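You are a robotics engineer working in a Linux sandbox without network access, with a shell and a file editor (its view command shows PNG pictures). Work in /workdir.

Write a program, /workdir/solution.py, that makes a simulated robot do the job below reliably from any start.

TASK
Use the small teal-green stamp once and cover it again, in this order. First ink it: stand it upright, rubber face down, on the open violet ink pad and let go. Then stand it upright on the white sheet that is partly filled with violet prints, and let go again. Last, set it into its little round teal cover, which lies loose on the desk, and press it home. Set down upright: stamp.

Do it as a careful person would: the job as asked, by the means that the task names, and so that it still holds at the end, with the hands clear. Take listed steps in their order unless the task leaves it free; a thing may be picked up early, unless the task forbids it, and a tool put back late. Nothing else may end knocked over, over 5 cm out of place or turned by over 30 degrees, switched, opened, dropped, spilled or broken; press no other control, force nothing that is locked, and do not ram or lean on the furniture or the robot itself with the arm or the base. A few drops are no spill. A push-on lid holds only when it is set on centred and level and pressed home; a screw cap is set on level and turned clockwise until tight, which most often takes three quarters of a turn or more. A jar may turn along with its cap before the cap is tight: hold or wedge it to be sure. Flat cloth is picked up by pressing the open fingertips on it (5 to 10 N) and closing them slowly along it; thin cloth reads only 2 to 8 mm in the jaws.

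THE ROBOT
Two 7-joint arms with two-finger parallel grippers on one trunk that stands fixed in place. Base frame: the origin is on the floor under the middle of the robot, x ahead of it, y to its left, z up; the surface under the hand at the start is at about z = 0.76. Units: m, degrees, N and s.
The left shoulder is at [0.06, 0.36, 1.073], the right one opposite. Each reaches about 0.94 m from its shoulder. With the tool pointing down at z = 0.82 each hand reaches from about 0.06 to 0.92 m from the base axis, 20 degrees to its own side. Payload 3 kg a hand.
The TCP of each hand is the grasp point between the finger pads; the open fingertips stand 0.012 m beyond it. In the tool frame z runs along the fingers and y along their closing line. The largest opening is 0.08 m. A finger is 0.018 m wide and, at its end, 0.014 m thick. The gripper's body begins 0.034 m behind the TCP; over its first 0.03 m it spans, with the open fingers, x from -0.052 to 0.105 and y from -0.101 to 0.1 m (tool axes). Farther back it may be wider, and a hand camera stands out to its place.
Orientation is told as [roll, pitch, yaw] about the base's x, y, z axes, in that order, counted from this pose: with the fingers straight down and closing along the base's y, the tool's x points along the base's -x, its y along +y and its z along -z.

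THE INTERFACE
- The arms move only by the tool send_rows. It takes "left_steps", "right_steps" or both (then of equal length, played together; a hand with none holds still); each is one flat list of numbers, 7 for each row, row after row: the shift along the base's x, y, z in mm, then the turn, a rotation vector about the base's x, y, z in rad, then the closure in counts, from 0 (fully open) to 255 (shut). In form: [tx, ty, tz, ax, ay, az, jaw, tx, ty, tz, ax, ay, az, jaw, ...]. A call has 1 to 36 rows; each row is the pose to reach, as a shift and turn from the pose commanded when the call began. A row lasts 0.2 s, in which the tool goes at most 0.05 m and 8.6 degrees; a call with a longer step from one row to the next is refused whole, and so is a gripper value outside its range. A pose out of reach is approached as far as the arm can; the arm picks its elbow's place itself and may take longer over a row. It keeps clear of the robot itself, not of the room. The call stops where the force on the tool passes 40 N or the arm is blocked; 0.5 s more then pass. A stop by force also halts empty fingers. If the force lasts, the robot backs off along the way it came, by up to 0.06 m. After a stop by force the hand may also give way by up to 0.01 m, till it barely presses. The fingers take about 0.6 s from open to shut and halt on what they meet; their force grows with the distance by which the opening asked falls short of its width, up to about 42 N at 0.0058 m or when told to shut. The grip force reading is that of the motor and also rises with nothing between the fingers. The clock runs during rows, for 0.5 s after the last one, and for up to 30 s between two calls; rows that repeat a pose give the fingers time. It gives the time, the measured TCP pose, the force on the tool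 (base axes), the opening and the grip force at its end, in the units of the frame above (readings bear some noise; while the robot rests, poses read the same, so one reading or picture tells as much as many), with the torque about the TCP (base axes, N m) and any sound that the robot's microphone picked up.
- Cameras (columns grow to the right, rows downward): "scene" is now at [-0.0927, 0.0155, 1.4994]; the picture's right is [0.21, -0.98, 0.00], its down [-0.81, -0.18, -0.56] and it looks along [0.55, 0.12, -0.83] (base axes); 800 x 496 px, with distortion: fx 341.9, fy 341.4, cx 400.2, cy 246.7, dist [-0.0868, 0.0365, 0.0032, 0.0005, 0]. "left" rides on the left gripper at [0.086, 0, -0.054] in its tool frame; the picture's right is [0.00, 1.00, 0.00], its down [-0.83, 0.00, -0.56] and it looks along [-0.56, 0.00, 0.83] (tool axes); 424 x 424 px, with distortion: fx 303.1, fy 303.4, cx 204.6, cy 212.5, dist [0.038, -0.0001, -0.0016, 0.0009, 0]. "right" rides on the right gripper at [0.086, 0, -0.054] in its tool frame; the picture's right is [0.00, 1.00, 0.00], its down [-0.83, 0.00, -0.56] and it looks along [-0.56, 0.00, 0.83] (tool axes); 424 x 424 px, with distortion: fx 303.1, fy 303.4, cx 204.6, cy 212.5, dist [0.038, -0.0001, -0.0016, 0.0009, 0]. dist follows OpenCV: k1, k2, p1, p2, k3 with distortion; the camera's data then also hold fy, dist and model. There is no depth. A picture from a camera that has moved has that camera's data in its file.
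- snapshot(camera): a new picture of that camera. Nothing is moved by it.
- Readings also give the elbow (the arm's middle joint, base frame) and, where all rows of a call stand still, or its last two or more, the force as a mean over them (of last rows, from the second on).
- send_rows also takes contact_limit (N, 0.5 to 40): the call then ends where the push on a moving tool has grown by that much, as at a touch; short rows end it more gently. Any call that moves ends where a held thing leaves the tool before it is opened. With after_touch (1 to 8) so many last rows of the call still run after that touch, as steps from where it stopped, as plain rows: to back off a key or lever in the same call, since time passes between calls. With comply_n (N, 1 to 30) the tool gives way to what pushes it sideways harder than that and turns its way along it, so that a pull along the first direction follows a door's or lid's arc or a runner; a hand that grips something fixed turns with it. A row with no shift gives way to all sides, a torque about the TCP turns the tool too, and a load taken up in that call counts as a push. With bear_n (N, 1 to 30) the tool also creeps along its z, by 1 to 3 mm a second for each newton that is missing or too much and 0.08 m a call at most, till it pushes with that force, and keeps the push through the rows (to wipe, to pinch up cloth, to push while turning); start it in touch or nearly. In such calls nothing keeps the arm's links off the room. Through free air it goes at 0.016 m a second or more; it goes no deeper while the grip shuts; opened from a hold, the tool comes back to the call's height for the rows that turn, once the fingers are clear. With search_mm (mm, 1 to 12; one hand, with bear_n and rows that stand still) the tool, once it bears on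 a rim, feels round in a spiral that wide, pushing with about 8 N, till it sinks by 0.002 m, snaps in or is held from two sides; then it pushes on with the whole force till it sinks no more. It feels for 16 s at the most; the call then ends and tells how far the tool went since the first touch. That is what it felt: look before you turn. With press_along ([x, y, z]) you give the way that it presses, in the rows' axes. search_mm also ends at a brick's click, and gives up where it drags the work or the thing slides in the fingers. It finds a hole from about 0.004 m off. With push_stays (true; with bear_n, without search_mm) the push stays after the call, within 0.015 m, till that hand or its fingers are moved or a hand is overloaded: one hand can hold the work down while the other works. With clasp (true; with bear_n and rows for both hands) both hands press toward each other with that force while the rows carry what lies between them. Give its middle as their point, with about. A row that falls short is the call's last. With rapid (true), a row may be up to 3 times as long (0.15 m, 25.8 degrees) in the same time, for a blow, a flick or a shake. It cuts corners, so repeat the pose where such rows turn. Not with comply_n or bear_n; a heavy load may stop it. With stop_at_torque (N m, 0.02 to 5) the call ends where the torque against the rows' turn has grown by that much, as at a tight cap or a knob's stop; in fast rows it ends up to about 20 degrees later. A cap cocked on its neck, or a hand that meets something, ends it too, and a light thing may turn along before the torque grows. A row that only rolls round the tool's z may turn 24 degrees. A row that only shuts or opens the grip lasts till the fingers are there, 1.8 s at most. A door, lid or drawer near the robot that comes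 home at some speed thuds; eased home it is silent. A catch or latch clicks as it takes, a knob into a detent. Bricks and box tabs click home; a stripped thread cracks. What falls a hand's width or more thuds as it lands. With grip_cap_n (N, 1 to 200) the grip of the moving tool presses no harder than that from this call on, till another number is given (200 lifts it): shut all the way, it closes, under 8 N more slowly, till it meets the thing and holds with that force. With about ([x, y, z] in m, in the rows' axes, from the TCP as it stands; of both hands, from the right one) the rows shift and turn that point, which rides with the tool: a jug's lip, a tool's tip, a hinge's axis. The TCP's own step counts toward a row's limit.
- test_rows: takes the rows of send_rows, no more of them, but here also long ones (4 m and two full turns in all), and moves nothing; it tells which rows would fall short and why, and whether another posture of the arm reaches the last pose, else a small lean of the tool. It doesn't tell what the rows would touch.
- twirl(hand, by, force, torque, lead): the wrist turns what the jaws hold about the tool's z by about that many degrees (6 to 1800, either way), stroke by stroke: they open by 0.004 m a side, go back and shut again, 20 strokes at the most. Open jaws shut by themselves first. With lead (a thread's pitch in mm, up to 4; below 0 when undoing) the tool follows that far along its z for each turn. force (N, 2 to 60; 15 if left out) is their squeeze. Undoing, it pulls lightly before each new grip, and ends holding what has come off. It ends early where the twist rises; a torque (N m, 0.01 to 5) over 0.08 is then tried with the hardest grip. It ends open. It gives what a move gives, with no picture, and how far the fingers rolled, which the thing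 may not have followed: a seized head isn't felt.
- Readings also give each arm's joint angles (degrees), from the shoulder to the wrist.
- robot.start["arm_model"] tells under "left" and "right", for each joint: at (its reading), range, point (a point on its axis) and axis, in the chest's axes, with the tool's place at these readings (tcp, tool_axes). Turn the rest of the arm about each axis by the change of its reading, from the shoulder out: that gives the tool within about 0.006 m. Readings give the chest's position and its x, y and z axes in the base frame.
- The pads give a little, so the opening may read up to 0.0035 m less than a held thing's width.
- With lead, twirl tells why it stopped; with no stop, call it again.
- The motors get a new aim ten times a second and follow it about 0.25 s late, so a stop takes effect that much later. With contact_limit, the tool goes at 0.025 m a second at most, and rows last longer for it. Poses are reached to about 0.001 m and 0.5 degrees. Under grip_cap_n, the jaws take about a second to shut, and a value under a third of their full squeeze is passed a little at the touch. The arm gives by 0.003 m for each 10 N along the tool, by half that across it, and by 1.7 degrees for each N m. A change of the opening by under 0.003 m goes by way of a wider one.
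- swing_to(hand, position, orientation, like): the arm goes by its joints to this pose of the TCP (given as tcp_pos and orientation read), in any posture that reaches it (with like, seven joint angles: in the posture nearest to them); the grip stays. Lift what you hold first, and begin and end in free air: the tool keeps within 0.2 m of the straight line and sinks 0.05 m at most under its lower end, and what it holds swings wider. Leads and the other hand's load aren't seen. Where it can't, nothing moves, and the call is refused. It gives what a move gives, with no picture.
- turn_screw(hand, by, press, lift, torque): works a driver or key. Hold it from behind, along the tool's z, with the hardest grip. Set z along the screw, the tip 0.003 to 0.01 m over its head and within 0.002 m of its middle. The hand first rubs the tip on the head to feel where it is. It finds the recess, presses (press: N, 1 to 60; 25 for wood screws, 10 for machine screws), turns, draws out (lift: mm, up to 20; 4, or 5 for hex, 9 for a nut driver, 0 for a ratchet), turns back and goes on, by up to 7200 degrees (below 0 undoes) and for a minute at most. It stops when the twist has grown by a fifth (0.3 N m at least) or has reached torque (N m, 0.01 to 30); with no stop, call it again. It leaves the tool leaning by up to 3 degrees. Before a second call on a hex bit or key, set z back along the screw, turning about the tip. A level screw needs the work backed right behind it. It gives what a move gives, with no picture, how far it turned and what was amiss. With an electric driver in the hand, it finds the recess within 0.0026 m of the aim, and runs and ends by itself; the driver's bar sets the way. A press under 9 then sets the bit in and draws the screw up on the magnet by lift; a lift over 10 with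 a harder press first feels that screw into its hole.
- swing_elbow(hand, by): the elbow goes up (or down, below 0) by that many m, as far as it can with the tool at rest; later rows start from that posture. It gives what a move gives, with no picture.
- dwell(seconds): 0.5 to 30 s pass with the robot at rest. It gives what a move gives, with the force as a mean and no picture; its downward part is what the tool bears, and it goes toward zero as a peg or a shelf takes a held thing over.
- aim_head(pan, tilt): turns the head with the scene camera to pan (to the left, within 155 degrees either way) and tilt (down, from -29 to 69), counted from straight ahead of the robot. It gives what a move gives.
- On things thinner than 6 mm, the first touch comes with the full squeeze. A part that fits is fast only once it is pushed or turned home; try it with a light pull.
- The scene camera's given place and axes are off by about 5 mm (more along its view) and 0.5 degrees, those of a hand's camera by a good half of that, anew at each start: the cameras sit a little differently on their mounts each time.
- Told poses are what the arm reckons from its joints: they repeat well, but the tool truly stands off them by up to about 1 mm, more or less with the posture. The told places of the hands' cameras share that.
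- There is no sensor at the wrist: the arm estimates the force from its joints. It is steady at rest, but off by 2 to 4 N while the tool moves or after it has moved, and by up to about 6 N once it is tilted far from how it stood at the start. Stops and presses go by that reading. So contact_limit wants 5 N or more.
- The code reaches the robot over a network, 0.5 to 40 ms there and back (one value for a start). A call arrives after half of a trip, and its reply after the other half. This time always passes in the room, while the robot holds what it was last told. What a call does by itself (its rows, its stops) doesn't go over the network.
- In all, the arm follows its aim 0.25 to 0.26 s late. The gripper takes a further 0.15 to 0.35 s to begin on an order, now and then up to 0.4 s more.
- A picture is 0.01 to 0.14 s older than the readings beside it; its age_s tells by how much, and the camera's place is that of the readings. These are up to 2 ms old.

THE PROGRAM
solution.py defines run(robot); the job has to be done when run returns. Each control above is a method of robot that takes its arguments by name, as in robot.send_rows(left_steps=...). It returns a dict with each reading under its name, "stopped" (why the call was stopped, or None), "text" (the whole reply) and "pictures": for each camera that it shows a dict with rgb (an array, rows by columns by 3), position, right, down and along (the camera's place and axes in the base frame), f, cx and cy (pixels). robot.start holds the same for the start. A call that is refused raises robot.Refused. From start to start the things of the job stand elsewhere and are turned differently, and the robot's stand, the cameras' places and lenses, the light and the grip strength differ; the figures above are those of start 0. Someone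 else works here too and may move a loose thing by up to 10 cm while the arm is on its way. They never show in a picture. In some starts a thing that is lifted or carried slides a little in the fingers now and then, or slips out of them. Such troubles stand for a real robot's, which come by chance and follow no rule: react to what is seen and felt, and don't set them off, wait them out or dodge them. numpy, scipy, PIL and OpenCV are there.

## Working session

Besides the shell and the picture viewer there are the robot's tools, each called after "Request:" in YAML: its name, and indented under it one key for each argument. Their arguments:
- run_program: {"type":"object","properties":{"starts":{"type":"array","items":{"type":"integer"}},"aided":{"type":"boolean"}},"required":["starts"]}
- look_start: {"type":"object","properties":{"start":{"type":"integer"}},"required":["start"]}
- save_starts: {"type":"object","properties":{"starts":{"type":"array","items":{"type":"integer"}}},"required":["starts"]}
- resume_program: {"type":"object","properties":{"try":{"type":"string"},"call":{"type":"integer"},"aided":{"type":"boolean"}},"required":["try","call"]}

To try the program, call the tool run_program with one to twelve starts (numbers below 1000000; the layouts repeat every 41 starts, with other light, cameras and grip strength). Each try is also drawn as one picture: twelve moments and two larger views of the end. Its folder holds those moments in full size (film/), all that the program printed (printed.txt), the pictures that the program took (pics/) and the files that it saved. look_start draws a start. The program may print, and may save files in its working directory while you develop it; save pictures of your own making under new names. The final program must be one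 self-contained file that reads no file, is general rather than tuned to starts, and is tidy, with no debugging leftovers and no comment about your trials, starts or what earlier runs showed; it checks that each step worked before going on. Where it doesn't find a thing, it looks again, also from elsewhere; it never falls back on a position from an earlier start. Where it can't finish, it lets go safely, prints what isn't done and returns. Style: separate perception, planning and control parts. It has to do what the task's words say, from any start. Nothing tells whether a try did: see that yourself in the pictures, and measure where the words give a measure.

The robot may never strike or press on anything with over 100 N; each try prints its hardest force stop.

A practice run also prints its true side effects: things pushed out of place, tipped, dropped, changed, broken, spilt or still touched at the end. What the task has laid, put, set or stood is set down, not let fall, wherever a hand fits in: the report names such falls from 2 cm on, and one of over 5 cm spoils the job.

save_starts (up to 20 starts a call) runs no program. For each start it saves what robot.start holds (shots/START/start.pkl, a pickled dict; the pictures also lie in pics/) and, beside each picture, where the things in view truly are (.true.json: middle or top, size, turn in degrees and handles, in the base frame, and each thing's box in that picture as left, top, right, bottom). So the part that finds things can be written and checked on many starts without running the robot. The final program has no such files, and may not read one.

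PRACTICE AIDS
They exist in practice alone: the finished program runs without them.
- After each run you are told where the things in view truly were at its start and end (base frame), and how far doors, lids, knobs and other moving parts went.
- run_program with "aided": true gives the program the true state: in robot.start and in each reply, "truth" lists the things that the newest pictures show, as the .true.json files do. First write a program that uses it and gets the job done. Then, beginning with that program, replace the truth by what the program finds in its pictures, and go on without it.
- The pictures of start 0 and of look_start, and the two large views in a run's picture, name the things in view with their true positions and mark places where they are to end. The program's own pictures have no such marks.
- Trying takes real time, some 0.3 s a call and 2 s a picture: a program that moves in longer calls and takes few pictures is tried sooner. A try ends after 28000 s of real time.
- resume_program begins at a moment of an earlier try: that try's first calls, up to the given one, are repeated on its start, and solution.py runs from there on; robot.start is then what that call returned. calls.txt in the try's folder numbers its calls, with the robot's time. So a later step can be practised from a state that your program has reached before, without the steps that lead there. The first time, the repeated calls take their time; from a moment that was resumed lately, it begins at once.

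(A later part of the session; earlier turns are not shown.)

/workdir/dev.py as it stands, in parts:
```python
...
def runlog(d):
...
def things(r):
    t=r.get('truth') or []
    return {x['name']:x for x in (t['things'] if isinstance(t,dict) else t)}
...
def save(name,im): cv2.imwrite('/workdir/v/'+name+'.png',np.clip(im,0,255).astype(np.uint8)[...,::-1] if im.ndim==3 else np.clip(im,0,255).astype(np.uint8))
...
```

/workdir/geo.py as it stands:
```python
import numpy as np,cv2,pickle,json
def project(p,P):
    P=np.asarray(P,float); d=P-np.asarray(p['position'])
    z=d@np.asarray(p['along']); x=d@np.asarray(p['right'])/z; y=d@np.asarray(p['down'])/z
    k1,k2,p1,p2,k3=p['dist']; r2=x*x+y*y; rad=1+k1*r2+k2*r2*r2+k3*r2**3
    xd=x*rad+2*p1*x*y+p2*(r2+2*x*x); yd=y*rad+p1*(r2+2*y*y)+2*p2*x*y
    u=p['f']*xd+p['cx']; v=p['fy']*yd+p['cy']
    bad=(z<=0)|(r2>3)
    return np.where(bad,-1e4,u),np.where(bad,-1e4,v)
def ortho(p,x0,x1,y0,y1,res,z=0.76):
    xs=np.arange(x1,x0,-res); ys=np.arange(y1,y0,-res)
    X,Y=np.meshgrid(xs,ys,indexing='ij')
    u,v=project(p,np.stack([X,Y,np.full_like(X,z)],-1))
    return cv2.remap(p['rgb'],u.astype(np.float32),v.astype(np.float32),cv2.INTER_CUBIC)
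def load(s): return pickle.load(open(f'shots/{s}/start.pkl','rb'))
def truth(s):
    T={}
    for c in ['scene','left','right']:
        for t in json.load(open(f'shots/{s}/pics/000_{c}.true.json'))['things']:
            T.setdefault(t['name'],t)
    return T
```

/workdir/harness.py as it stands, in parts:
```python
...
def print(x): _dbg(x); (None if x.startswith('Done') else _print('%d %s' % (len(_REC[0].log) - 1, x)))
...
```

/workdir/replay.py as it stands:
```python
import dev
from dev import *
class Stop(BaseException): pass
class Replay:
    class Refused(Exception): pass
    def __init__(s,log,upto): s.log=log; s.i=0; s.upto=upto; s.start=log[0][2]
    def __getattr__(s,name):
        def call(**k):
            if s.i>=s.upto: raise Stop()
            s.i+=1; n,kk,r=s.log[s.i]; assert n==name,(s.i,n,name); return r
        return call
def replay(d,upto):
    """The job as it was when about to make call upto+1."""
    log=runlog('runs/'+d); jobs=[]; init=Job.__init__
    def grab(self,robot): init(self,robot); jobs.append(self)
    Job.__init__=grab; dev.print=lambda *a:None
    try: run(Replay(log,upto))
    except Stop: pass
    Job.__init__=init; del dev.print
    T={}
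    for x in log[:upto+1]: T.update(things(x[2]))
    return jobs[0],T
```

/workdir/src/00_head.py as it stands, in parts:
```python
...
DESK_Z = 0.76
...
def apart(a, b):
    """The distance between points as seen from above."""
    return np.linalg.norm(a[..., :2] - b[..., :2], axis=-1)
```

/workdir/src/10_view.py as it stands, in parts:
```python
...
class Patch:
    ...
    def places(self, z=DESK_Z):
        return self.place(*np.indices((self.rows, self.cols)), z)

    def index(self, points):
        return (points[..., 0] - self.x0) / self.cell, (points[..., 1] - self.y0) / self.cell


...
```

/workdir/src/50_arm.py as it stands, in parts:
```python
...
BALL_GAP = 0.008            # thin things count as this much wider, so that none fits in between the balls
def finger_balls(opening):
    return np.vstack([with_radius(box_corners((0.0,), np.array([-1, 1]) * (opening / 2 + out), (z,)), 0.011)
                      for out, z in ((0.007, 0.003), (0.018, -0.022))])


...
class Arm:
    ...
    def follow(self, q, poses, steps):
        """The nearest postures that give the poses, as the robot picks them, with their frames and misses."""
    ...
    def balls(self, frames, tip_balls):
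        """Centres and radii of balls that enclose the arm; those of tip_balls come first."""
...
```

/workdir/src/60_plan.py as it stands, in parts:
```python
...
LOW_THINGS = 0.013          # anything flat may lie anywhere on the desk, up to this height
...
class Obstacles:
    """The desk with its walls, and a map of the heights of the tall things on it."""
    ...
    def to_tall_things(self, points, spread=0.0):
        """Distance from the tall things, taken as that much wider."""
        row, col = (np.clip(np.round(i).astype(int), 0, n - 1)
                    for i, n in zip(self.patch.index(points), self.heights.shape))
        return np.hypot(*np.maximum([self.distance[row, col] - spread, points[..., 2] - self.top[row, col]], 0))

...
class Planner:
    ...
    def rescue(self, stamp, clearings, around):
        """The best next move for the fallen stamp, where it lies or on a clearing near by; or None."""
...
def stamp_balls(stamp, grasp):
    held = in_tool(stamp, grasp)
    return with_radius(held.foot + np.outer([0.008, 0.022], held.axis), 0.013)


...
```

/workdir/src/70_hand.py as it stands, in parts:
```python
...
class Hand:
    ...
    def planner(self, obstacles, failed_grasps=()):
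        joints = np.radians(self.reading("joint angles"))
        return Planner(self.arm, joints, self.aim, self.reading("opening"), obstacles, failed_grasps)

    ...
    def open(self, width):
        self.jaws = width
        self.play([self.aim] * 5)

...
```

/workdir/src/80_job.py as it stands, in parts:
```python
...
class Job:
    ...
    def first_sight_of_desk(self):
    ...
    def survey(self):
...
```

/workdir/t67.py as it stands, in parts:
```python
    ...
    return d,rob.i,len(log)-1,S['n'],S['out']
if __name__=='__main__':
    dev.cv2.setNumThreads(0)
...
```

```bash
cd /workdir && cat src/40_flat.py src/50_arm.py && cat runs/047_start60/printed.txt | head -60 && sed -n 1,70p runs/047_start60/calls.txt | cut -c1-170
```

```text
# ----------------------------------------------------------------------------
# Perception: the ink pad, the sheet and bare desk, by their colours and sizes
# ----------------------------------------------------------------------------
@dataclass(frozen=True)
class Rectangle:
    centre: np.ndarray
    turn: float
    size: tuple

    def depth(self, points):
        """How far inside the nearest edge the points lie."""
        offsets = points - self.centre
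        return np.minimum(*(side / 2 - np.abs(offsets @ heading(self.turn + a)) for side, a in zip(self.size, (0, 90))))


def fit_rectangle(evidence, patch, size):
    """The rectangle of a given size with the highest mean evidence, and that mean."""
    cells = Patch.around((0, 0), np.hypot(*size) / 2, patch.cell).places(0.0)
    best, best_mean = None, -np.inf
    for turn in np.arange(0.0, 180.0, 3.0):
        kernel = np.clip(0.5 + Rectangle(np.zeros(3), turn, size).depth(cells) / patch.cell, 0, 1).astype(np.float32)
        means = cv2.filter2D(evidence.astype(np.float32), -1, kernel / kernel.sum(), borderType=cv2.BORDER_CONSTANT)
        if means.max() > best_mean:
            best = Rectangle(patch.place(*np.unravel_index(means.argmax(), means.shape)), turn, size)
            best_mean = means.max()
    return best, best_mean


def vote(masks, seen):
    """1 where most of the views that see a cell say yes, -1 where they don't, 0 where none sees it."""
    yes, count = np.sum(np.logical_and(masks, seen), 0), np.sum(seen, 0)
    return np.where(count == 0, 0, np.where(2 * yes > count, 1, -1))


def find_pad(views, patch):
    maps, seen = zip(*(view.from_above(patch, DESK_Z + PAD_HEIGHT / 2) for view in views))
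    evidence = vote([violet(rgb) for rgb in maps], seen)
    pad, mean = fit_rectangle(evidence, patch, PAD_SIZE)
    inside = evidence[pad.depth(patch.places()) > 0.004]
    return pad if mean > 0.4 and (inside < 0).mean() < 0.1 else None


def find_clearings(views, desk, patch):
    """Places, a few centimetres apart, with bare wood all round."""
    maps, seen = zip(*(view.from_above(patch) for view in views))
    bare = closed(vote([wood_mask(*both) for both in zip(maps, seen)], seen) > 0, 1)
    roomy = (ndimage.distance_transform_edt(bare) * patch.cell > 0.035) & desk.holds(patch.places(), 0.06)
    step = round(0.025 / patch.cell)
    return patch.places()[::step, ::step][roomy[::step, ::step]]


def paper_and_ink(view, patch):
    """Maps of printed-on paper, of the violet ink on it, and of what the view sees."""
    rgb, seen = view.from_above(patch)
    bluer = tints(smooth(rgb, 0.7))[1]
    wider_than_a_print = disc(0.014 / patch.cell)
    ground = cv2.morphologyEx(np.where(seen, bluer, 1).astype(np.float32), cv2.MORPH_OPEN, wider_than_a_print)
    bright = cv2.morphologyEx(rgb[..., 1] * seen, cv2.MORPH_CLOSE, wider_than_a_print)
    white = seen & (ground > 0.0) & (ground < 0.38) & (bright > 70)
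    ink = white & (bluer - ground > 0.1) & (rgb[..., 1] < 0.9 * bright)
    printed = opened(closed(ink, 0.015 / patch.cell), 0.012 / patch.cell)
    ink &= grown(printed, 0.025 / patch.cell)
    if ink.sum() * patch.cell ** 2 < 0.0003:
        return np.zeros_like(seen), np.zeros_like(seen), seen
    tint, level = np.median(ground[ink]), np.median(bright[ink])
    return seen & (bluer > tint - 0.09) & (ground < 0.42) & (bright > 0.5 * level), ink, seen


def find_sheet(views, patch):
    """The middle of the prints on the sheet, and the blank spot nearest to the sheet's centre; or None."""
    papers, inks, seen = zip(*(paper_and_ink(view, patch) for view in views))
    seen = [shown & ink.any() for shown, ink in zip(seen, inks)]
    ink = np.any(inks, 0)
    sheet, mean = fit_rectangle(vote(papers, seen) + 0.5 * ink, patch, SHEET_SIZE)
    places = patch.places()
    ink &= sheet.depth(places) > 0
    if mean < 0.7 or ink.sum() * patch.cell ** 2 < 0.002:
        return None
    blank = np.minimum(ndimage.distance_transform_edt(~convex(ink)) * patch.cell, 0.018)
    worth = 10 * blank - np.linalg.norm(places - sheet.centre, axis=-1) - (sheet.depth(places) < 0.04)
    return places[ink].mean(0), places[np.unravel_index(worth.argmax(), worth.shape)]


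def on_sheet(view, point):
    """Whether a view shows the printed sheet all round a point."""
    patch = Patch.around(point, 0.12, 0.002)
    paper, _, seen = paper_and_ink(view, patch)
    around = seen & (apart(patch.places(), point) < 0.03)
    return around.sum() * patch.cell ** 2 > 0.0005 and paper[around].mean() > 0.9


# ----------------------------------------------------------------------------
# Planning: the arm's kinematics and shape
# A pose is [x, y, z, yaw, pitch, roll] of the TCP. The yaw counts whole turns, and a
# positive pitch raises the camera's side of the hand.
# ----------------------------------------------------------------------------
TOOL_DOWN = np.diag([-1.0, 1.0, -1.0])
CAMERA_IN_TOOL = np.array([0.086, 0.0, -0.054])
CAMERA_LEAN = 34.0
LEAST_ELBOW_BEND = 22.0
FULL_OPENING = 0.08
GRASP_OPENING = 0.05


def tool_axes(pose):
    pose = np.asarray(pose, float)
    turn = Rotation.from_euler("ZYX", pose[..., 3:].reshape(-1, 3), degrees=True).as_matrix()
    return turn.reshape(pose.shape[:-1] + (3, 3)) @ TOOL_DOWN


def make_poses(position, yaw, pitch=0.0, roll=0.0):
    position = np.asarray(position, float)
    return np.stack(np.broadcast_arrays(*np.moveaxis(position, -1, 0), yaw, pitch, roll), -1).astype(float)


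def shifted(pose, by):
    return pose + make_poses(by, 0.0)


def box_corners(xs, ys, zs):
    return np.array([(x, y, z) for x in xs for y in ys for z in zs])


def finger_solids(opening, slack=0.0):
    """Convex pieces that enclose the fingers, in the tool frame."""
    solids = []
    for side in (-1, 1):
        inner = opening / 2 - 0.001
        tip = box_corners((-0.010, 0.010), side * (inner + np.array([0, 0.017])), (-0.009, 0.013))
        root = box_corners((-0.012, 0.012), side * (inner + np.array([0.012, 0.030])), (-0.036,))
        knee = box_corners((-0.010, 0.010), side * (inner + np.array([0.004, 0.021])), (-0.008,))
        solids += [tip, np.vstack([root, knee])]
    return [corners + slack * np.sign(corners - corners.mean(0)) for corners in solids]


def with_radius(centres, radius):
    return np.column_stack([centres, np.full(len(centres), radius)])


# Balls (x, y, z, radius) in the tool frame: palm, the box on its back, camera and its line of sight, flange and plug.
HAND_BALLS = np.vstack([
    with_radius(box_corners((-0.022, 0.0, 0.022), np.linspace(-0.098, 0.098, 9), (-0.038,)), 0.004),
    with_radius(box_corners((-0.012, 0.012), (-0.085, 0.085), (-0.085,)), 0.021),
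    with_radius(box_corners((-0.051,), (-0.017, 0.0, 0.017), (-0.043, -0.08)), 0.002),
    [(0.093, 0.0, -0.059, 0.021), (0.047, 0.0, -0.030, 0.004)],
    with_radius(box_corners((-0.015, 0.015), (-0.075, 0.075), (-0.12,)), 0.025),
    with_radius(box_corners((0.0,), (0.0,), (-0.125, -0.155, -0.19, -0.22, -0.25)), 0.05)])
# Balls (back from the wrist, toward the trunk, radius) and (along the elbow's axis, radius).
FOREARM_BALLS = np.array([(0, -0.005, 0.052), (0, 0.04, 0.055), (0, 0.085, 0.05), (0.07, 0.09, 0.042),
                          (0.14, 0.06, 0.048), (0.2, 0.02, 0.06), (0.28, 0, 0.06), (0.36, 0, 0.064)])
ELBOW_BALLS = np.array([(-0.06, 0.062), (0.06, 0.062)])
BALL_GAP = 0.008            # thin things count as this much wider, so that none fits in between the balls


def finger_balls(opening):
    return np.vstack([with_radius(box_corners((0.0,), np.array([-1, 1]) * (opening / 2 + out), (z,)), 0.011)
                      for out, z in ((0.007, 0.003), (0.018, -0.022))])


def cross_matrix(v):
    return np.cross(np.eye(3), v)


class Arm:
    """Kinematics of one arm for many postures at once (rows of joint angles in rad)."""

    def __init__(self, model, chest_position, chest_axes):
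        chest = np.array(chest_axes, float).T
        self.zero = np.radians(model["at"])
        self.limits = np.radians(model["range"])
        self.limits[3, 0] = np.radians(LEAST_ELBOW_BEND)
        self.points = np.array(model["point"]) @ chest.T + chest_position
        self.axes = unit(np.array(model["axis"]) @ chest.T)
        self.tcp = chest @ model["tcp"] + chest_position
        self.tool = Rotation.from_matrix(chest @ np.array(model["tool_axes"]).T).as_matrix()
        self.shoulder = self.points[0]
        self.side = np.sign(self.shoulder[1])
        self.forearm_sign = np.sign(self.axes[4] @ (self.points[4] - self.points[3]))
        self.flange_depth = (self.tcp - self.points[5]) @ self.tool[:, 2]
        flange = self.tcp - self.flange_depth * self.tool[:, 2]
        self.span = np.linalg.norm(np.diff([*self.points[[1, 3, 5]], flange], axis=0), axis=1).sum()
        self.crosses = [(cross_matrix(axis), cross_matrix(axis) @ cross_matrix(axis)) for axis in self.axes]

    def forward(self, q):
        """TCP, tool axes, and a point on each joint's axis with that axis."""
        turn, shift = np.tile(np.eye(3), (len(q), 1, 1)), np.zeros((len(q), 3))
        points, axes = [], []
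        for point, axis, (once, twice), angle in zip(self.points, self.axes, self.crosses, (q - self.zero).T):
            points.append(turn @ point + shift)
            axes.append(turn @ axis)
            angle = angle[:, None, None]
            turn = turn @ (np.eye(3) + np.sin(angle) * once + (1 - np.cos(angle)) * twice)
            shift = points[-1] - turn @ point
        return turn @ self.tcp + shift, turn @ self.tool, np.stack(points, 1), np.stack(axes, 1)

    def follow(self, q, poses, steps):
        """The nearest postures that give the poses, as the robot picks them, with their frames and misses."""
        wanted = tool_axes(poses)
        for step in range(steps + 1):
            frames = tcp, tool, points, axes = self.forward(q)
            twist = 0.5 * np.cross(tool, wanted, axis=1).sum(2)
            miss = np.hstack([poses[:, :3] - tcp, twist])
            if step == steps:
                return q, frames, np.linalg.norm(miss[:, :3], axis=1) + 0.1 * np.linalg.norm(twist, axis=1)
            jacobian = np.concatenate([np.cross(axes, tcp[:, None] - points), axes], 2)
            normal = jacobian.transpose(0, 2, 1) @ jacobian + 2e-5 * np.eye(6)
            change = (jacobian @ np.linalg.solve(normal, miss[..., None]))[..., 0]
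            q = np.clip(q + np.clip(change, -0.4, 0.4), *self.limits.T)

    def may_reach(self, poses):
        """False for poses that are plainly too far away."""
        flange = poses[:, :3] - self.flange_depth * tool_axes(poses)[:, :, 2]
        return np.linalg.norm(flange - self.shoulder, axis=1) < self.span

    def slack(self, q):
        """How many degrees each posture is from the nearest end of a joint's range."""
        return np.degrees(np.minimum(q - self.limits[:, 0], self.limits[:, 1] - q).min(1))

    def balls(self, frames, tip_balls):
        """Centres and radii of balls that enclose the arm; those of tip_balls come first."""
        tcp, tool, points, axes = frames
        own = np.vstack([tip_balls, HAND_BALLS])
        back, inward = -self.forearm_sign * axes[:, None, 4], -self.side * axes[:, None, 5]
        centres = [tcp[:, None] + own[:, :3] @ tool.transpose(0, 2, 1),
                   points[:, None, 4] + FOREARM_BALLS[:, :1] * back + FOREARM_BALLS[:, 1:2] * inward,
                   points[:, None, 3] + ELBOW_BALLS[:, :1] * axes[:, None, 3]]
        return np.concatenate(centres, 1), np.concatenate([own[:, -1], FOREARM_BALLS[:, -1], ELBOW_BALLS[:, -1]])


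50 Trying to ink the stamp: the stamp does not stand yet.
61 Trying to ink the stamp: the hand met something on its way down to the stamp.
71 Trying to ink the stamp: the hand met something on its way down to the stamp.
88 Trying to ink the stamp: the stamp does not stand yet.
131 Trying to stamp the sheet: the left arm was stopped in row 20 (left hand): the held thing left the tool; the commanded pose is now the measured one.
164 Trying to stamp the sheet: the left arm was stopped in row 11 (left hand): the held thing left the tool; the commanded pose is now the measured one.
184 Trying to stamp the sheet: the left arm was stopped in row 10 (left hand): the held thing left the tool; the commanded pose is now the measured one.
244 calls, pictures 71, cpu 44
1 3.9 s send_rows
2 6.6 s send_rows
3 7.5 s swing_elbow
4 10.5 s send_rows
5 10.5 s snapshot
6 12.5 s send_rows
7 12.5 s snapshot
8 14.5 s send_rows
9 14.5 s snapshot
10 16.6 s send_rows
11 16.6 s snapshot
12 18.6 s send_rows
13 18.6 s snapshot
14 22.0 s send_rows
15 22.0 s snapshot
16 24.5 s send_rows
17 24.5 s snapshot
18 29.2 s send_rows
19 29.2 s snapshot
20 31.6 s send_rows
21 31.7 s snapshot
22 44.5 s send_rows
23 44.5 s snapshot
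24 46.1 s send_rows
25 50.1 s send_rows
26 50.1 s snapshot
27 51.7 s send_rows
28 56.1 s send_rows
29 60.2 s send_rows
30 60.2 s snapshot
31 63.4 s send_rows
32 64.8 s send_rows
33 64.8 s snapshot
34 66.3 s send_rows
35 67.0 s send_rows
36 69.2 s send_rows
37 71.3 s send_rows
38 71.3 s snapshot
39 74.2 s send_rows
40 74.3 s snapshot
41 75.9 s send_rows
42 79.8 s send_rows
43 79.9 s snapshot
44 81.5 s send_rows
45 85.9 s send_rows
46 90.4 s send_rows
47 93.8 s send_rows
48 93.8 s snapshot
49 97.4 s send_rows
50 98.7 s send_rows
51 98.7 s snapshot
52 100.3 s send_rows
53 101.0 s send_rows
54 103.0 s send_rows
55 105.1 s send_rows
56 105.1 s snapshot
57 107.0 s send_rows
58 109.2 s send_rows
59 109.2 s snapshot
60 112.2 s send_rows
61 112.3 s snapshot
62 115.3 s send_rows
63 115.3 s snapshot
64 116.9 s send_rows
65 120.9 s send_rows
66 120.9 s snapshot
67 122.5 s send_rows
68 126.9 s send_rows
69 129.6 s send_rows
70 129.6 s snapshot
```

```bash
cd /workdir && cat res.py && cat harness.py && cat dev.py && cat t69.py && cat runs/047_start60/debug.txt | head -50 && sed -n 70,125p runs/047_start60/calls.txt | tr '\n' ';'
```

```text
# ---- practice only: go on from a resumed moment ----
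import pickle as _pk
_FROM = '/workdir/runs/046_start60'
_run0 = run
def run(robot):
    now = robot.start; saved = _pk.load(open(_FROM + '/log.pkl', 'rb'))[0][2]
    for c, p in saved['pictures'].items(): p['rgb'] = cv2.imread(f'{_FROM}/pics/000_{c}.png')[..., ::-1].copy()
    robot.start = saved; init = Job.__init__
    def begin(self, r):
        init(self, r); self.map = Obstacles(self.first_sight_of_desk()); self.body.readings = now
        for h in (self.hand, self.other): h.aim = h.pose
    Job.__init__ = begin
    _run0(robot)


# ---- practice only ----
import pickle as _pickle, time as _time, traceback as _traceback
np.set_printoptions(precision=1, suppress=True, linewidth=200)
_REC = [None]
_DBG = open('debug.txt', 'w'); _print = print
def _dbg(x): _print(x, file=_DBG, flush=True)
def print(x): _dbg(x); (None if x.startswith('Done') else _print('%d %s' % (len(_REC[0].log) - 1, x)))
class _Recorder:
    def __init__(s, robot):
        s._r = robot; s.start = robot.start; s.Refused = robot.Refused; s.log = [('start', {}, s._strip(robot.start))]
        s.truth = {}; s._note(robot.start)
    def _strip(s, reply):
        r = dict(reply); r['pictures'] = {c: {k: v for k, v in p.items() if k != 'rgb'} for c, p in reply.get('pictures', {}).items()}
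        return r
    def _note(s, reply):
        t = reply.get('truth') or []
        for x in (t['things'] if isinstance(t, dict) else t): s.truth[x['name']] = x
    def __getattr__(s, name):
        f = getattr(s._r, name)
        def call(**k):
            r = f(**k); s.log.append((name, k, s._strip(r))); s._note(r)
            extra = [x for x in r['text'].split('\n') if x.startswith(('heard', 'stopped')) or 'reach' in x]
            if extra and name != 'swing_elbow': _dbg('   [%d %s] %s' % (len(s.log) - 1, name, ' | '.join(x[:90] for x in extra)))
            return r
        return call
def _err(piece, name):
    t = _REC[0].truth.get(name)
    return '' if not t or piece is None else 'err %s true tilt %s' % (1000 * (piece.middle - t['centre']), t.get('tilt'))
def _wrap(cls, name, after):
    f = getattr(cls, name)
    def g(self, *a, **k):
        r = f(self, *a, **k); _dbg('  %3d %s %s' % (len(_REC[0].log) - 1, name, after(self, r, *a))); return r
    setattr(cls, name, g)
def _held(j, r):
    s = j.carried
    return 'foot %s axis %s sup %.2f open %.1f z %.1f tilt %.1f %s' % (1000 * j.held.foot, 57.3 * j.held.axis[:2], s.support, 1000 * j.hand.reading('opening'), 1000 * (s.foot[2] - DESK_Z), s.tilt, _err(s, 'teal smile stamp'))
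_wrap(Job, 'look_holding', _held)
_wrap(Job, 'calibrate', lambda j, r, *a: None if j.hand.correction is None else 1000 * j.hand.correction)
_wrap(Job, 'plan_carry', lambda j, c, t: '%s pitch %d>%d yaw %d>%d z %.3f cost %d' % (j.hand.name, c.transfer[0, 4], c.transfer[-1, 4], c.transfer[0, 3], c.transfer[-1, 3], c.transfer[0, 2], c.cost))
Stamp.find = Cover.find = TealThing.find
_wrap(Stamp, 'find', lambda s, r, *a: 'stamp %s' % r + (' %s tilt %d sup %.2f %s' % (1000 * s.place, s.piece.tilt, s.piece.support, _err(s.piece, 'teal smile stamp')) if r else ''))
_wrap(LostStamp, 'find', lambda s, r, *a: 'lost %s' % r + (' %s tilt %d level %.0f %s' % (1000 * s.place, s.piece.tilt, 1000 * (s.piece.level - DESK_Z), _err(s.piece, 'teal smile stamp')) if r else ''))
_wrap(Cover, 'find', lambda s, r, *a: 'cover %s' % r + (' %s sup %.2f %s' % (1000 * s.place, s.piece.support, _err(s.piece, 'cover of the teal stamp')) if r else ''))
_wrap(Pad, 'find', lambda s, r, *a: 'pad %s' % r + (' %s' % (1000 * s.place) if r else ''))
_wrap(Sheet, 'find', lambda s, r, *a: 'sheet %s' % r + (' %s' % (1000 * s.place) if r else ''))
_wrap(Hand, 'touch_down', lambda h, r, *a: '%s z %.1f F %s' % (r, 1000 * (h.pose[2] - DESK_Z), h.reading('ft_force')))
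_wrap(Hand, 'dab', lambda h, r, *a: '%s z %.1f F %s' % (r, 1000 * (h.pose[2] - DESK_Z), _REC[0].log[-2][2].get(h.name + '_ft_force')))
_run = run
def run(robot):
    rec = _REC[0] = _Recorder(robot); t = _time.process_time()
    try: _run(rec)
    except Exception: print(_traceback.format_exc())
    finally:
        print('calls, pictures %d, cpu %.0f' % (sum(n == 'snapshot' for n, _, _ in rec.log), _time.process_time() - t))
        _pickle.dump(rec.log, open('log.pkl', 'wb'))
import glob,pickle,json,numpy as np,cv2
src=''.join(open(f).read() for f in sorted(glob.glob('/workdir/src/*.py')))
exec(compile(src,'sol','exec'))
from geo import load,truth
def true_desk(T):
    c=np.array(T['half stamped sheet']['own_corners']); turn=bearing(c[3]-c[0])-7.0
    m=c.mean(0); a=m@heading(turn); l=m@heading(turn+90)
    return turn,a-0.623+0.44,a-0.623+1.0,l+0.591
np.set_printoptions(precision=3,suppress=True,linewidth=200)
import os
def runlog(d):
    log=pickle.load(open(d+'/log.pkl','rb'))
    fs=sorted(glob.glob(d+'/pics/*.png'),key=lambda f:int(os.path.basename(f).split('_')[0]))
    rest=[f for f in fs if not os.path.basename(f).startswith('000_')]
    for c,p in log[0][2]['pictures'].items(): p['rgb']=cv2.imread(f'{d}/pics/000_{c}.png')[...,::-1].copy()
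    for n,k,r in log[1:]:
        for c,p in r['pictures'].items():
            f=rest.pop(0); assert c in f,(f,c); p['rgb']=cv2.imread(f)[...,::-1].copy(); p['file']=f
    return log
class Fake:
    class Refused(Exception): pass
    def __init__(s,start): s.start=start
def things(r):
    t=r.get('truth') or []
    return {x['name']:x for x in (t['things'] if isinstance(t,dict) else t)}
def shots(d,corr=None):
    """[(camera, view, truth, readings, file)] for each snapshot."""
    log=runlog(d); body=Body(Fake(log[0][2])); H={n:Hand(body,n) for n in ('left','right')}; T=things(log[0][2]); out=[]
    for n,c in (corr or {}).items(): H[n].correction=c
    for n,k,r in log[1:]:
        T={**T,**things(r)}
        if n=='snapshot':
            c=k['camera']; v=View.of(r['pictures'][c])
            out.append((c,H[c].dress(v) if c in H else v,T,body.readings,r['pictures'][c]['file']))
        elif 'left_tcp_pos' in r: body.readings=r
    return out
def save(name,im): cv2.imwrite('/workdir/v/'+name+'.png',np.clip(im,0,255).astype(np.uint8)[...,::-1] if im.ndim==3 else np.clip(im,0,255).astype(np.uint8))
def tile(ims,cols):
    ims=list(ims); h=max(i.shape[0] for i in ims); w=max(i.shape[1] for i in ims)
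    ims=[np.pad(i,((0,h-i.shape[0]),(0,w-i.shape[1]),(0,0))) for i in ims]
    while len(ims)%cols: ims.append(np.zeros_like(ims[0]))
    return np.vstack([np.hstack(ims[i:i+cols]) for i in range(0,len(ims),cols)])
ST,CO,PA,SH='teal smile stamp','cover of the teal stamp','violet ink pad','half stamped sheet'
def calibrated(d):
    S=[s for s in shots(d) if s[0]=='left']; c=np.array(S[5][2][SH]['centre'])
    x=calibrate([s[1] for s in S[3:9]],c)
    return shots(d,{'left':x})
def draw(view,pieces,size=240,half=None):
    p=pieces[0]; c=view.project(p.middle); half=half or int(0.034*303/np.linalg.norm(p.middle-view.position)); k=size/(2*half)
    M=np.array([[-k,0,size/2+k*c[0]],[0,-k,size/2+k*c[1]]])
    im=view.rgb*1.4; im[~view.clear]*=[1,.6,.6]
    im=cv2.warpAffine(im,M,(size,size),flags=cv2.INTER_CUBIC)
    for p,col in zip(pieces,[(255,255,0),(255,0,255),(255,255,255)]):
        pts,n=outline(view,p)
        for u in view.project(p.foot+pts@p.frame)@M[:,:2].T+M[:,2]: cv2.circle(im,(int(round(u[0])),int(round(u[1]))),0,col,-1)
    return im
def label(im,t):
    for i,l in enumerate(t.split('\n')): cv2.putText(im,l,(2,11+12*i),0,.38,(255,255,255))
    return im
import pickle,sys,numpy as np
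from dev import things
log=pickle.load(open('runs/'+sys.argv[1]+'/log.pkl','rb')); last=None
for i,(n,k,r) in enumerate(log):
    t=things(r).get(sys.argv[2])
    if t and (last is None or np.linalg.norm(np.array(t['centre'])-last)>0.002): print(i,n,t['centre'],t.get('tilt')); last=np.array(t['centre'])
   13 find sheet True [ 549.8 -159.8  760. ]
   21 calibrate [-0.1  1.4 -0.   4.6  3.3  5.3]
   21 find pad True [604.8 301.2 772. ]
   21 find cover True [886.7 225.1 762. ] sup 1.00 err [-0.3  1.1 -0.1] true tilt 0
   21 find stamp False
   23 find lost False
   25 find lost False
   27 find lost False
   29 find lost False
   31 find lost False
   33 find lost True [798.9 -26.1 773.1] tilt 92 level 0 err [1.1 1.5 1.3] true tilt 101
   35 find lost False
   37 find lost True [797.3 -26.1 773.4] tilt 95 level 0 err [0.2 1.8 0.6] true tilt 101
Done: look over the desk.
   37 plan_carry left pitch -18>-15 yaw -18>-135 z 0.798 cost 121
   39 find stamp True [797.3 -26.1 773.4] tilt 95 sup 0.00 err [0.2 1.8 0.6] true tilt 101
   42 find stamp True [797.3 -26.1 773.4] tilt 95 sup 0.00 err [0.2 1.8 0.6] true tilt 101
Trying to ink the stamp: the stamp does not stand yet.
   55 find lost False
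   57 find lost True [666.1 186.3 774.2] tilt 101 level 0 err [ 0.5  1.3 -0.5] true tilt 101
   57 plan_carry left pitch -22>58 yaw -14>-44 z 0.796 cost 143
   59 find stamp True [666.1 186.3 774.2] tilt 101 sup 0.00 err [ 0.5  1.3 -0.5] true tilt 101
   [61 send_rows] stopped in row 5 (left hand): the force on the tool changed by as much as was asked; the c
Trying to ink the stamp: the hand met something on its way down to the stamp.
   64 find lost False
   66 find lost True [665.8 185.8 774.2] tilt 101 level 0 err [ 1.1  0.7 -0.5] true tilt 101
   66 plan_carry left pitch 41>-36 yaw 165>75 z 0.796 cost 177
   69 find stamp True [665.8 185.8 774.2] tilt 101 sup 0.00 err [ 1.1  0.7 -0.5] true tilt 101
   [71 send_rows] stopped in row 6 (left hand): the force on the tool changed by as much as was asked; the c
Trying to ink the stamp: the hand met something on its way down to the stamp.
   75 find lost False
   77 find lost True [665.9 185.6 774.2] tilt 101 level 0 err [ 1.3  0.7 -0.5] true tilt 101
   77 plan_carry left pitch 0>0 yaw 44>43 z 0.796 cost 45
   79 find stamp True [665.9 185.6 774.2] tilt 101 sup 0.00 err [ 1.3  0.7 -0.5] true tilt 101
   82 find stamp True [665.9 185.6 774.2] tilt 101 sup 0.00 err [ 1.3  0.7 -0.5] true tilt 101
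Trying to ink the stamp: the stamp does not stand yet.
   91 find lost False
   93 find lost True [643.3 186.4 774.2] tilt 101 level 0 err [ 0.9  1.  -0.5] true tilt 101
   93 plan_carry left pitch -22>58 yaw -16>-31 z 0.796 cost 144
   95 find stamp True [643.3 186.4 774.2] tilt 101 sup 0.00 err [ 0.9  1.  -0.5] true tilt 101
   98 find stamp True [643.3 186.4 774.2] tilt 101 sup 0.00 err [ 0.9  1.  -0.5] true tilt 101
   [103 send_rows] stopped in row 8 (left hand): the force on the tool changed by as much as was asked; the c
  106 find stamp True [626.9 191.2 760. ] tilt 0 sup 0.97 err [ 0.9  1.2 -0.4] true tilt 0
  106 plan_carry left pitch 0>0 yaw -30>-30 z 0.821 cost 12
  108 find stamp True [626.5 191.2 760. ] tilt 0 sup 1.00 err [ 0.5  1.2 -0.4] true tilt 0
  111 find stamp True [626.6 191.  760. ] tilt 0 sup 0.98 err [ 0.6  1.  -0.4] true tilt 0
  115 look_holding foot [ 0.8  0.4 29.2] axis [-1.1 -0.6] sup 1.00 open 19.2 z 32.1 tilt 1.3 err [-0.1  1.2 -0.3] true tilt 1
  115 find pad True [602.8 301.2 772. ]
  118 look_holding foot [ 0.6  0.4 29.3] axis [-1.1 -0.6] sup 1.00 open 18.7 z 17.1 tilt 1.3 err [-0.8  0.7 -0.3] true tilt 1
  120 dab True z 42.5 F [-4.8, 1.4, 14.0]
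70 129.6 s snapshot;71 133.2 s send_rows;72 134.6 s send_rows;73 134.6 s snapshot;74 136.3 s send_rows;75 137.0 s send_rows;76 139.0 s send_rows;77 141.1 s send_rows;78 141.2 s snapshot;79 145.3 s send_rows;80 145.3 s snapshot;81 147.0 s send_rows;82 150.9 s send_rows;83 151.0 s snapshot;84 152.7 s send_rows;85 157.0 s send_rows;86 161.5 s send_rows;87 162.6 s send_rows;88 164.8 s send_rows;89 166.9 s send_rows;90 168.0 s send_rows;91 170.7 s send_rows;92 172.5 s send_rows;93 176.2 s send_rows;94 177.1 s swing_elbow;95 180.1 s send_rows;96 180.1 s snapshot;97 182.2 s send_rows;98 182.2 s snapshot;99 184.2 s send_rows;100 184.2 s snapshot;101 186.3 s send_rows;102 186.3 s snapshot;103 188.3 s send_rows;104 188.3 s snapshot;105 191.7 s send_rows;106 191.7 s snapshot;107 193.9 s send_rows;108 193.9 s snapshot;109 198.6 s send_rows;110 198.7 s snapshot;111 200.9 s send_rows;112 201.0 s snapshot;113 217.2 s send_rows;114 217.3 s snapshot;115 219.3 s send_rows;116 219.3 s snapshot;117 221.4 s send_rows;118 221.4 s snapshot;119 223.8 s send_rows;120 223.8 s snapshot;121 226.3 s send_rows;122 226.3 s snapshot;123 230.4 s send_rows;124 230.5 s snapshot;125 233.0 s send_rows;
```

```bash
cd /workdir && cat src/20_desk.py
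```

```text
# ----------------------------------------------------------------------------
# Perception: the desk, its walls and what stands tall on it
# ----------------------------------------------------------------------------
@dataclass(frozen=True)
class Desk:
    """The desk top in its own axes: ahead, toward the window, and left, toward the side wall."""
    turn: float
    near: float
    far: float
    wall: float

    def local(self, points):
        return points @ heading(self.turn), points @ heading(self.turn + 90.0)

    def place(self, ahead, left, z=DESK_Z):
        return ahead * heading(self.turn) + left * heading(self.turn + 90.0) + z * UP

    def room(self, points):
        """Distance from the side wall and from the window."""
        ahead, left = self.local(points)
        before, beside = self.near - WALL_OVERHANG - ahead, self.wall - left
        corner = np.hypot(np.maximum(before, 0), np.maximum(beside, 0)) + np.minimum(np.maximum(before, beside), 0)
        return np.minimum(corner, self.far - ahead)

    def to_near_edge(self, points):
        return self.local(points)[0] - self.near

    def cramped(self, by):
        """The same with the walls that much closer."""
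        return Desk(self.turn, self.near - by, self.far - by, self.wall - by)

    def holds(self, points, margin=0.0):
        ahead, left = self.local(points)
        return (ahead > self.near + margin) & (ahead < self.far - margin) & (left < self.wall - margin)

    def corners(self, width):
        return np.array([self.place(a, b) for a in (self.near, self.far) for b in (self.wall, self.wall - width)])


def wood_mask(rgb, seen):
    """The cells that have about the colour of the yellowest wood in view, whatever the camera's cast."""
    rgb = smooth(rgb, 0.8)
    greener, bluer = tints(rgb)
    red, warmth = rgb[..., 0], -greener - bluer
    brown = seen & (red > 55) & (warmth > 0.15) & (greener < 0.05) & (bluer < -0.05)
    if (brown & (warmth > 0.3)).sum() < 200:
        return np.zeros_like(brown)
    brown &= red > 0.6 * np.percentile(red[brown], 75)
    return opened(brown & (warmth > np.percentile(warmth[brown], 97) - 0.33), 1)


def edge_direction(points, cell):
    """The turn, below 90 degrees, at which points line up best along two axes."""
    def straightness(turn):
        counts = [np.histogram(points @ heading(turn + a), np.arange(-2, 2, cell))[0] for a in (0.0, 90.0)]
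        return (ndimage.gaussian_filter1d(np.array(counts, float), 1.0) ** 2).sum()

    return max(np.arange(0, 90, 0.25), key=straightness)


def sill_distance(ahead, dark, wood_end, cell):
    """Where the dark sill begins, which is past the wood's end if the window's glare has bleached it."""
    row = np.round((ahead - wood_end) / cell).astype(int)
    for count in range(-5, row.max()):
        if dark[row == count].sum() > 0.3 * (row == count).sum() > 0.03 / cell:
            return wood_end + (count - 0.5) * cell
    return wood_end


def find_desk(views, cell=0.004):
    """Fits the desk's three edges to the wood that the views show. Unseen wood only makes it smaller."""
    patch = Patch(-0.1, -0.8, int(1.4 / cell), int(2.0 / cell), cell)
    places = patch.places()
    wood, rim, dark, shown = np.zeros((4, patch.rows, patch.cols), bool)
    for view in views:
        rgb, seen = view.from_above(patch)
        mask = wood_mask(rgb, seen)
        if mask.any():
            wood |= mask
            rim |= mask & grown(~mask, 1) & ~grown(~seen, 2)
            dark |= seen & (rgb[..., 1] < 0.55 * np.median(rgb[..., 1][mask]))
            shown |= seen
    labels, _ = ndimage.label(opened(wood, 2))
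    wood = (labels > 0) & (np.bincount(labels.ravel())[labels] * cell ** 2 > 0.003)
    if wood.sum() * cell ** 2 < 0.03:
        return None
    turn = edge_direction(places[rim & wood & grown(dark | ~convex(wood), 3)], cell)       # not the sheet's rim
    turn = max(turn + np.array([-180.0, -90.0, 0.0, 90.0]), key=lambda t: np.percentile(places[wood] @ heading(t), 2))
    ahead, left = places @ heading(turn), places @ heading(turn + 90.0)

    def bound(values):
        """The highest value that a strip a few centimetres long still reaches."""
        return np.sort(values)[-min(len(values), int(0.06 / cell))]

    wall = bound(left[wood])
    strip = shown & (left > wall - 0.8) & (left < wall)
    far = sill_distance(ahead[strip], dark[strip], bound(ahead[wood & strip]), cell)
    return Desk(float(turn), -bound(-ahead[wood & (left > wall - 0.4)]), far, wall)


def raised_points(view, other):
    """Points of a view that match the other view far better well above the desk than on it."""
    levels = np.arange(-0.02, 0.076, 0.005)
    rays = view.rays(np.stack(np.indices(view.clear.shape)[::-1], -1))
    own, their = (detail(v.rgb, v.clear, 0.9, 6.0) for v in (view, other))
    costs, seen = [], ~grown(~view.clear, 4)
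    for level in levels:
        marks, shown = other.sample(their, other.project(view.position + rays * (view.position[2] - DESK_Z - level)))
        costs.append(smooth(((marks - own) ** 2).mean(-1), 2.0))
        seen &= ~grown(~shown, 4)
    costs = np.array(costs)
    flat, best = costs[levels < 0.016].min(0), costs.min(0)
    texture = smooth((own ** 2).mean(-1), 2.0)
    sure = opened(seen & (best < 0.4 * flat) & (best < 0.3 * texture) & (flat - best > 0.002) & (best < costs[-1]), 1)
    return view.position + rays[sure] * (view.position[2] - DESK_Z - levels[costs.argmin(0)[sure]])[:, None]


def tall_things(views, desk, patch):
    """A map of the heights of what stands tall on the desk, from a row of overlapping views."""
    heights, votes = np.zeros((2, patch.rows, patch.cols))
    for view, other in [*zip(views, views[1:]), *zip(views[1:], views)]:
        points = raised_points(view, other)
        points = points[desk.holds(points, 0.02)]
        row, col = np.round(patch.index(points)).astype(int)
        inside = (row >= 0) & (row < patch.rows) & (col >= 0) & (col < patch.cols)
        found = np.zeros_like(heights)
        np.maximum.at(found, (row[inside], col[inside]), points[inside, 2] - DESK_Z)
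        heights = np.maximum(heights, found)
        votes += grown(found > 0, 1)
    return cv2.dilate(np.where(votes >= 3, heights, 0.0), disc(1))
```

```bash
cd /workdir && cat > t72.py <<'EOF'
import dev
from dev import *
from replay import Replay, Stop
d='runs/047_start60'
log=pickle.load(open(d+'/log.pkl','rb'))
fs=sorted(glob.glob(d+'/pics/*.png'),key=lambda f:int(os.path.basename(f).split('_')[0]))
print(len(fs),[ (i,n) for i,(n,k,r) in enumerate(log) if r['pictures']][:5], len([1 for x in log if x[2]['pictures']]), fs[:4])
for c,p in log[0][2]['pictures'].items(): print(c)
EOF
python3 t72.py; python3 t69.py 047_start60 'cream heart stamp'; python3 - <<'EOF'
import pickle
from dev import *
log=pickle.load(open('runs/047_start60/log.pkl','rb'))
T={}
for x in log[:22]: T.update(things(x[2]))
for k,v in T.items(): print(k,v['centre'],v.get('size'),v.get('tilt'))
EOF
```

```text
71 [(5, 'snapshot'), (7, 'snapshot'), (9, 'snapshot'), (11, 'snapshot'), (13, 'snapshot')] 71 ['runs/047_start60/pics/121_left.png', 'runs/047_start60/pics/123_left.png', 'runs/047_start60/pics/125_left.png', 'runs/047_start60/pics/128_left.png']
0 start [0.721, 0.041, 0.782] 0
45 send_rows [0.707, 0.071, 0.782] 0
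46 send_rows [0.659, 0.197, 0.782] 0
47 send_rows [0.655, 0.209, 0.782] 0
48 send_rows [0.655, 0.212, 0.782] 0
61 send_rows [0.657, 0.212, 0.782] 1
104 send_rows [0.667, 0.225, 0.782] 0
teal smile stamp [0.801, -0.047, 0.771] [0.026, 0.025, 0.04] 101
violet ink pad [0.604, 0.3, 0.766] [0.064, 0.095, 0.012] 0
half stamped sheet [0.631, -0.104, 0.76] None None
cover of the teal stamp [0.887, 0.224, 0.763] [0.026, 0.026, 0.006] 0
cream heart stamp [0.721, 0.041, 0.782] [0.026, 0.025, 0.04] 0
cover of the cream stamp [0.721, 0.041, 0.763] [0.026, 0.026, 0.006] 0
pink wink stamp [0.688, 0.035, 0.782] [0.026, 0.025, 0.04] 0
cover of the pink stamp [0.688, 0.035, 0.763] [0.026, 0.026, 0.006] 0
lid of the violet ink pad [0.75, 0.3, 0.766] [0.06, 0.099, 0.012] 0
lid of the red ink pad [0.59, -0.63, 0.77] [0.06, 0.099, 0.012] 0
red ink pad [0.59, -0.628, 0.766] [0.064, 0.095, 0.012] 0
lid of the green ink pad [0.585, -0.75, 0.77] [0.06, 0.099, 0.012] 0
green ink pad [0.585, -0.748, 0.766] [0.064, 0.095, 0.012] 0
```

```bash
cd /workdir && cat > t72.py <<'EOF'
import dev
from dev import *
from replay import Replay, Stop
def resumed(d,frm,upto):
    log=pickle.load(open(d+'/log.pkl','rb'))
    fs=sorted(glob.glob(d+'/pics/*.png'),key=lambda f:int(os.path.basename(f).split('_')[0]))
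    for n,k,r in log[1:]:
        for c,p in r['pictures'].items(): f=fs.pop(0); p['rgb']=cv2.imread(f)[...,::-1].copy(); p['file']=f
    robot=Replay(log,upto); now=robot.start; robot.start=runlog(frm)[0][2]
    job=Job(robot); job.map=Obstacles(job.first_sight_of_desk()); job.body.readings=now
    for h in (job.hand,job.other): h.aim=h.pose
    return job,log
if __name__=='__main__':
    job,log=resumed('runs/047_start60','runs/046_start60',38)
    job.survey()
    m=job.map
    for name,p in (('cream',[0.721,0.041,0.76]),('pink',[0.688,0.035,0.76])):
        p=np.array(p); ins=apart(m.patch.places(),p)<0.014; print(name,m.heights[ins].max(),(m.heights[ins]>0).mean(), m.to_tall_things(p))
    pickle.dump(m.heights,open('h47.pkl','wb'))
    im=np.dstack([m.heights*4000]*3); 
    for p in ([0.721,0.041,0],[0.688,0.035,0],[0.801,-0.047,0]):
        r,c=m.patch.index(np.array(p)); cv2.circle(im,(int(round(c)),int(round(r))),3,(255,0,0),1)
    save('h47',cv2.resize(im,None,fx=3,fy=3,interpolation=cv2.INTER_NEAREST))
    c=job.planner().rescue(job.stamp.piece,job.clearings,job.map)
    print(c.hold.grasp,c.hold.opening,c.transfer,c.cost)
EOF
python3 t72.py
```

```text
cream 0.04500000000000004 0.5897435897435898 0.0
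pink 0.04500000000000004 0.85 0.0
[  0.799  -0.045   0.778 -18.478 -18.      0.   ] 0.05359557098213967 [[   0.799   -0.045    0.798  -18.478  -18.       0.   ]
 [   0.725    0.074    0.798  -77.238  -16.573    0.   ]
 [   0.65     0.192    0.799 -135.999  -15.146    0.   ]] 121.05378566478058
```

```bash
cd /workdir && cat > t73.py <<'EOF'
from t72 import *
job,log=resumed('runs/047_start60','runs/046_start60',38)
job.survey(); pl=job.planner(); m=job.map
c=pl.rescue(job.stamp.piece,job.clearings,job.map); st=job.stamp.piece
tips=np.vstack([finger_balls(c.hold.opening),stamp_balls(st,c.hold.grasp)])
path=np.vstack([c.hold.grasp,c.transfer]); q=c.hold.joints[None]
for a,b in zip(path,path[1:]):
    for s in np.linspace(0,1,11):
        p=a+s*(b-a); q,fr,miss=pl.arm.follow(q,p[None],6)
        ce,r=pl.arm.balls(fr,tips); n=len(tips)
        th=(m.to_tall_things(ce,BALL_GAP*(np.arange(len(r))>=n))-r)[0]; fl=(ce[0,:,2]-r-DESK_Z-LOW_THINGS)[n:]
        true=(np.hypot(np.maximum(apart(ce[0],np.array([0.721,0.041,0]))-0.011,0),np.maximum(ce[0,:,2]-0.802,0))-r)
        print(p,'things %.1f (ball %d) floor %.1f true %.1f (%d)'%(1000*th.min(),th.argmin(),1000*fl.min(),1000*true.min(),true.argmin()))
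print([ (i,k.keys()) for i,(n,k,r) in enumerate(log[42:48])], [r['left_tcp_pos'] for n,k,r in log[42:49] if 'left_tcp_pos' in r])
EOF
python3 t73.py
```

```text
[  0.799  -0.045   0.778 -18.478 -18.      0.   ] things -13.0 (ball 4) floor 11.0 true 24.7 (43)
[  0.799  -0.045   0.78  -18.478 -18.      0.   ] things -13.0 (ball 4) floor 13.0 true 24.9 (43)
[  0.799  -0.045   0.782 -18.478 -18.      0.   ] things -13.0 (ball 4) floor 15.0 true 25.1 (43)
[  0.799  -0.045   0.784 -18.478 -18.      0.   ] things -13.0 (ball 4) floor 17.0 true 25.5 (43)
[  0.799  -0.045   0.786 -18.478 -18.      0.   ] things -13.0 (ball 4) floor 19.0 true 25.9 (43)
[  0.799  -0.045   0.788 -18.478 -18.      0.   ] things -13.0 (ball 4) floor 21.0 true 26.4 (43)
[  0.799  -0.045   0.79  -18.478 -18.      0.   ] things -13.0 (ball 4) floor 23.0 true 27.0 (43)
[  0.799  -0.045   0.792 -18.478 -18.      0.   ] things -11.3 (ball 4) floor 25.0 true 27.7 (43)
[  0.799  -0.045   0.794 -18.478 -18.      0.   ] things -9.3 (ball 4) floor 27.0 true 28.4 (43)
[  0.799  -0.045   0.796 -18.478 -18.      0.   ] things -7.3 (ball 4) floor 29.0 true 29.2 (43)
[  0.799  -0.045   0.798 -18.478 -18.      0.   ] things -5.3 (ball 4) floor 31.0 true 30.1 (43)
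[  0.799  -0.045   0.798 -18.478 -18.      0.   ] things -5.3 (ball 4) floor 31.0 true 30.1 (43)
[  0.792  -0.033   0.798 -24.354 -17.857   0.   ] things -6.5 (ball 5) floor 31.3 true 16.0 (43)
[  0.784  -0.021   0.798 -30.23  -17.715   0.   ] things -0.8 (ball 5) floor 31.7 true 9.2 (43)
[  0.777  -0.009   0.798 -36.106 -17.572   0.   ] things 5.0 (ball 43) floor 32.0 true 11.2 (44)
[  0.769   0.003   0.798 -41.982 -17.429   0.   ] things 3.5 (ball 44) floor 32.4 true 6.5 (44)
[  0.762   0.015   0.798 -47.858 -17.286   0.   ] things 8.7 (ball 44) floor 32.7 true 7.2 (44)
[  0.755   0.027   0.798 -53.734 -17.144   0.   ] things 11.5 (ball 44) floor 33.1 true 13.8 (0)
[  0.747   0.038   0.798 -59.61  -17.001   0.   ] things 1.6 (ball 0) floor 33.4 true -1.3 (0)
[  0.74    0.05    0.798 -65.486 -16.858   0.   ] things -5.3 (ball 0) floor 33.8 true -8.9 (0)
[  0.732   0.062   0.798 -71.362 -16.716   0.   ] things -3.0 (ball 0) floor 34.1 true -3.7 (5)
[  0.725   0.074   0.798 -77.238 -16.573   0.   ] things 4.9 (ball 5) floor 34.5 true 5.7 (5)
[  0.725   0.074   0.798 -77.238 -16.573   0.   ] things 4.9 (ball 5) floor 34.5 true 5.7 (5)
[  0.717   0.086   0.799 -83.114 -16.43    0.   ] things 15.0 (ball 5) floor 34.9 true 18.0 (5)
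[  0.71    0.098   0.799 -88.99  -16.288   0.   ] things 27.2 (ball 5) floor 35.2 true 31.3 (5)
[  0.702   0.11    0.799 -94.866 -16.145   0.   ] things 40.4 (ball 5) floor 35.6 true 44.5 (1)
[   0.695    0.121    0.799 -100.742  -16.002    0.   ] things 50.2 (ball 1) floor 35.9 true 51.6 (1)
[   0.687    0.133    0.799 -106.618  -15.859    0.   ] things 57.1 (ball 1) floor 36.3 true 59.8 (1)
[   0.68     0.145    0.799 -112.494  -15.717    0.   ] things 61.8 (ball 13) floor 36.6 true 66.7 (13)
[   0.672    0.157    0.799 -118.371  -15.574    0.   ] things 60.2 (ball 14) floor 37.0 true 65.3 (14)
[   0.665    0.169    0.799 -124.247  -15.431    0.   ] things 57.8 (ball 14) floor 37.3 true 63.9 (14)
[   0.657    0.181    0.799 -130.123  -15.289    0.   ] things 57.1 (ball 14) floor 37.7 true 65.5 (14)
[   0.65     0.192    0.799 -135.999  -15.146    0.   ] things 59.8 (ball 14) floor 38.0 true 70.5 (14)
[(0, dict_keys(['camera'])), (1, dict_keys(['left_steps', 'contact_limit'])), (2, dict_keys(['left_steps', 'grip_cap_n'])), (3, dict_keys(['left_steps'])), (4, dict_keys(['left_steps'])), (5, dict_keys(['left_steps']))] [[0.7991, -0.0442, 0.7775], [0.799, -0.0443, 0.7774], [0.7322, 0.0615, 0.7979], [0.6567, 0.1808, 0.7996], [0.6494, 0.1931, 0.7993], [0.6502, 0.1924, 0.7793]]
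```

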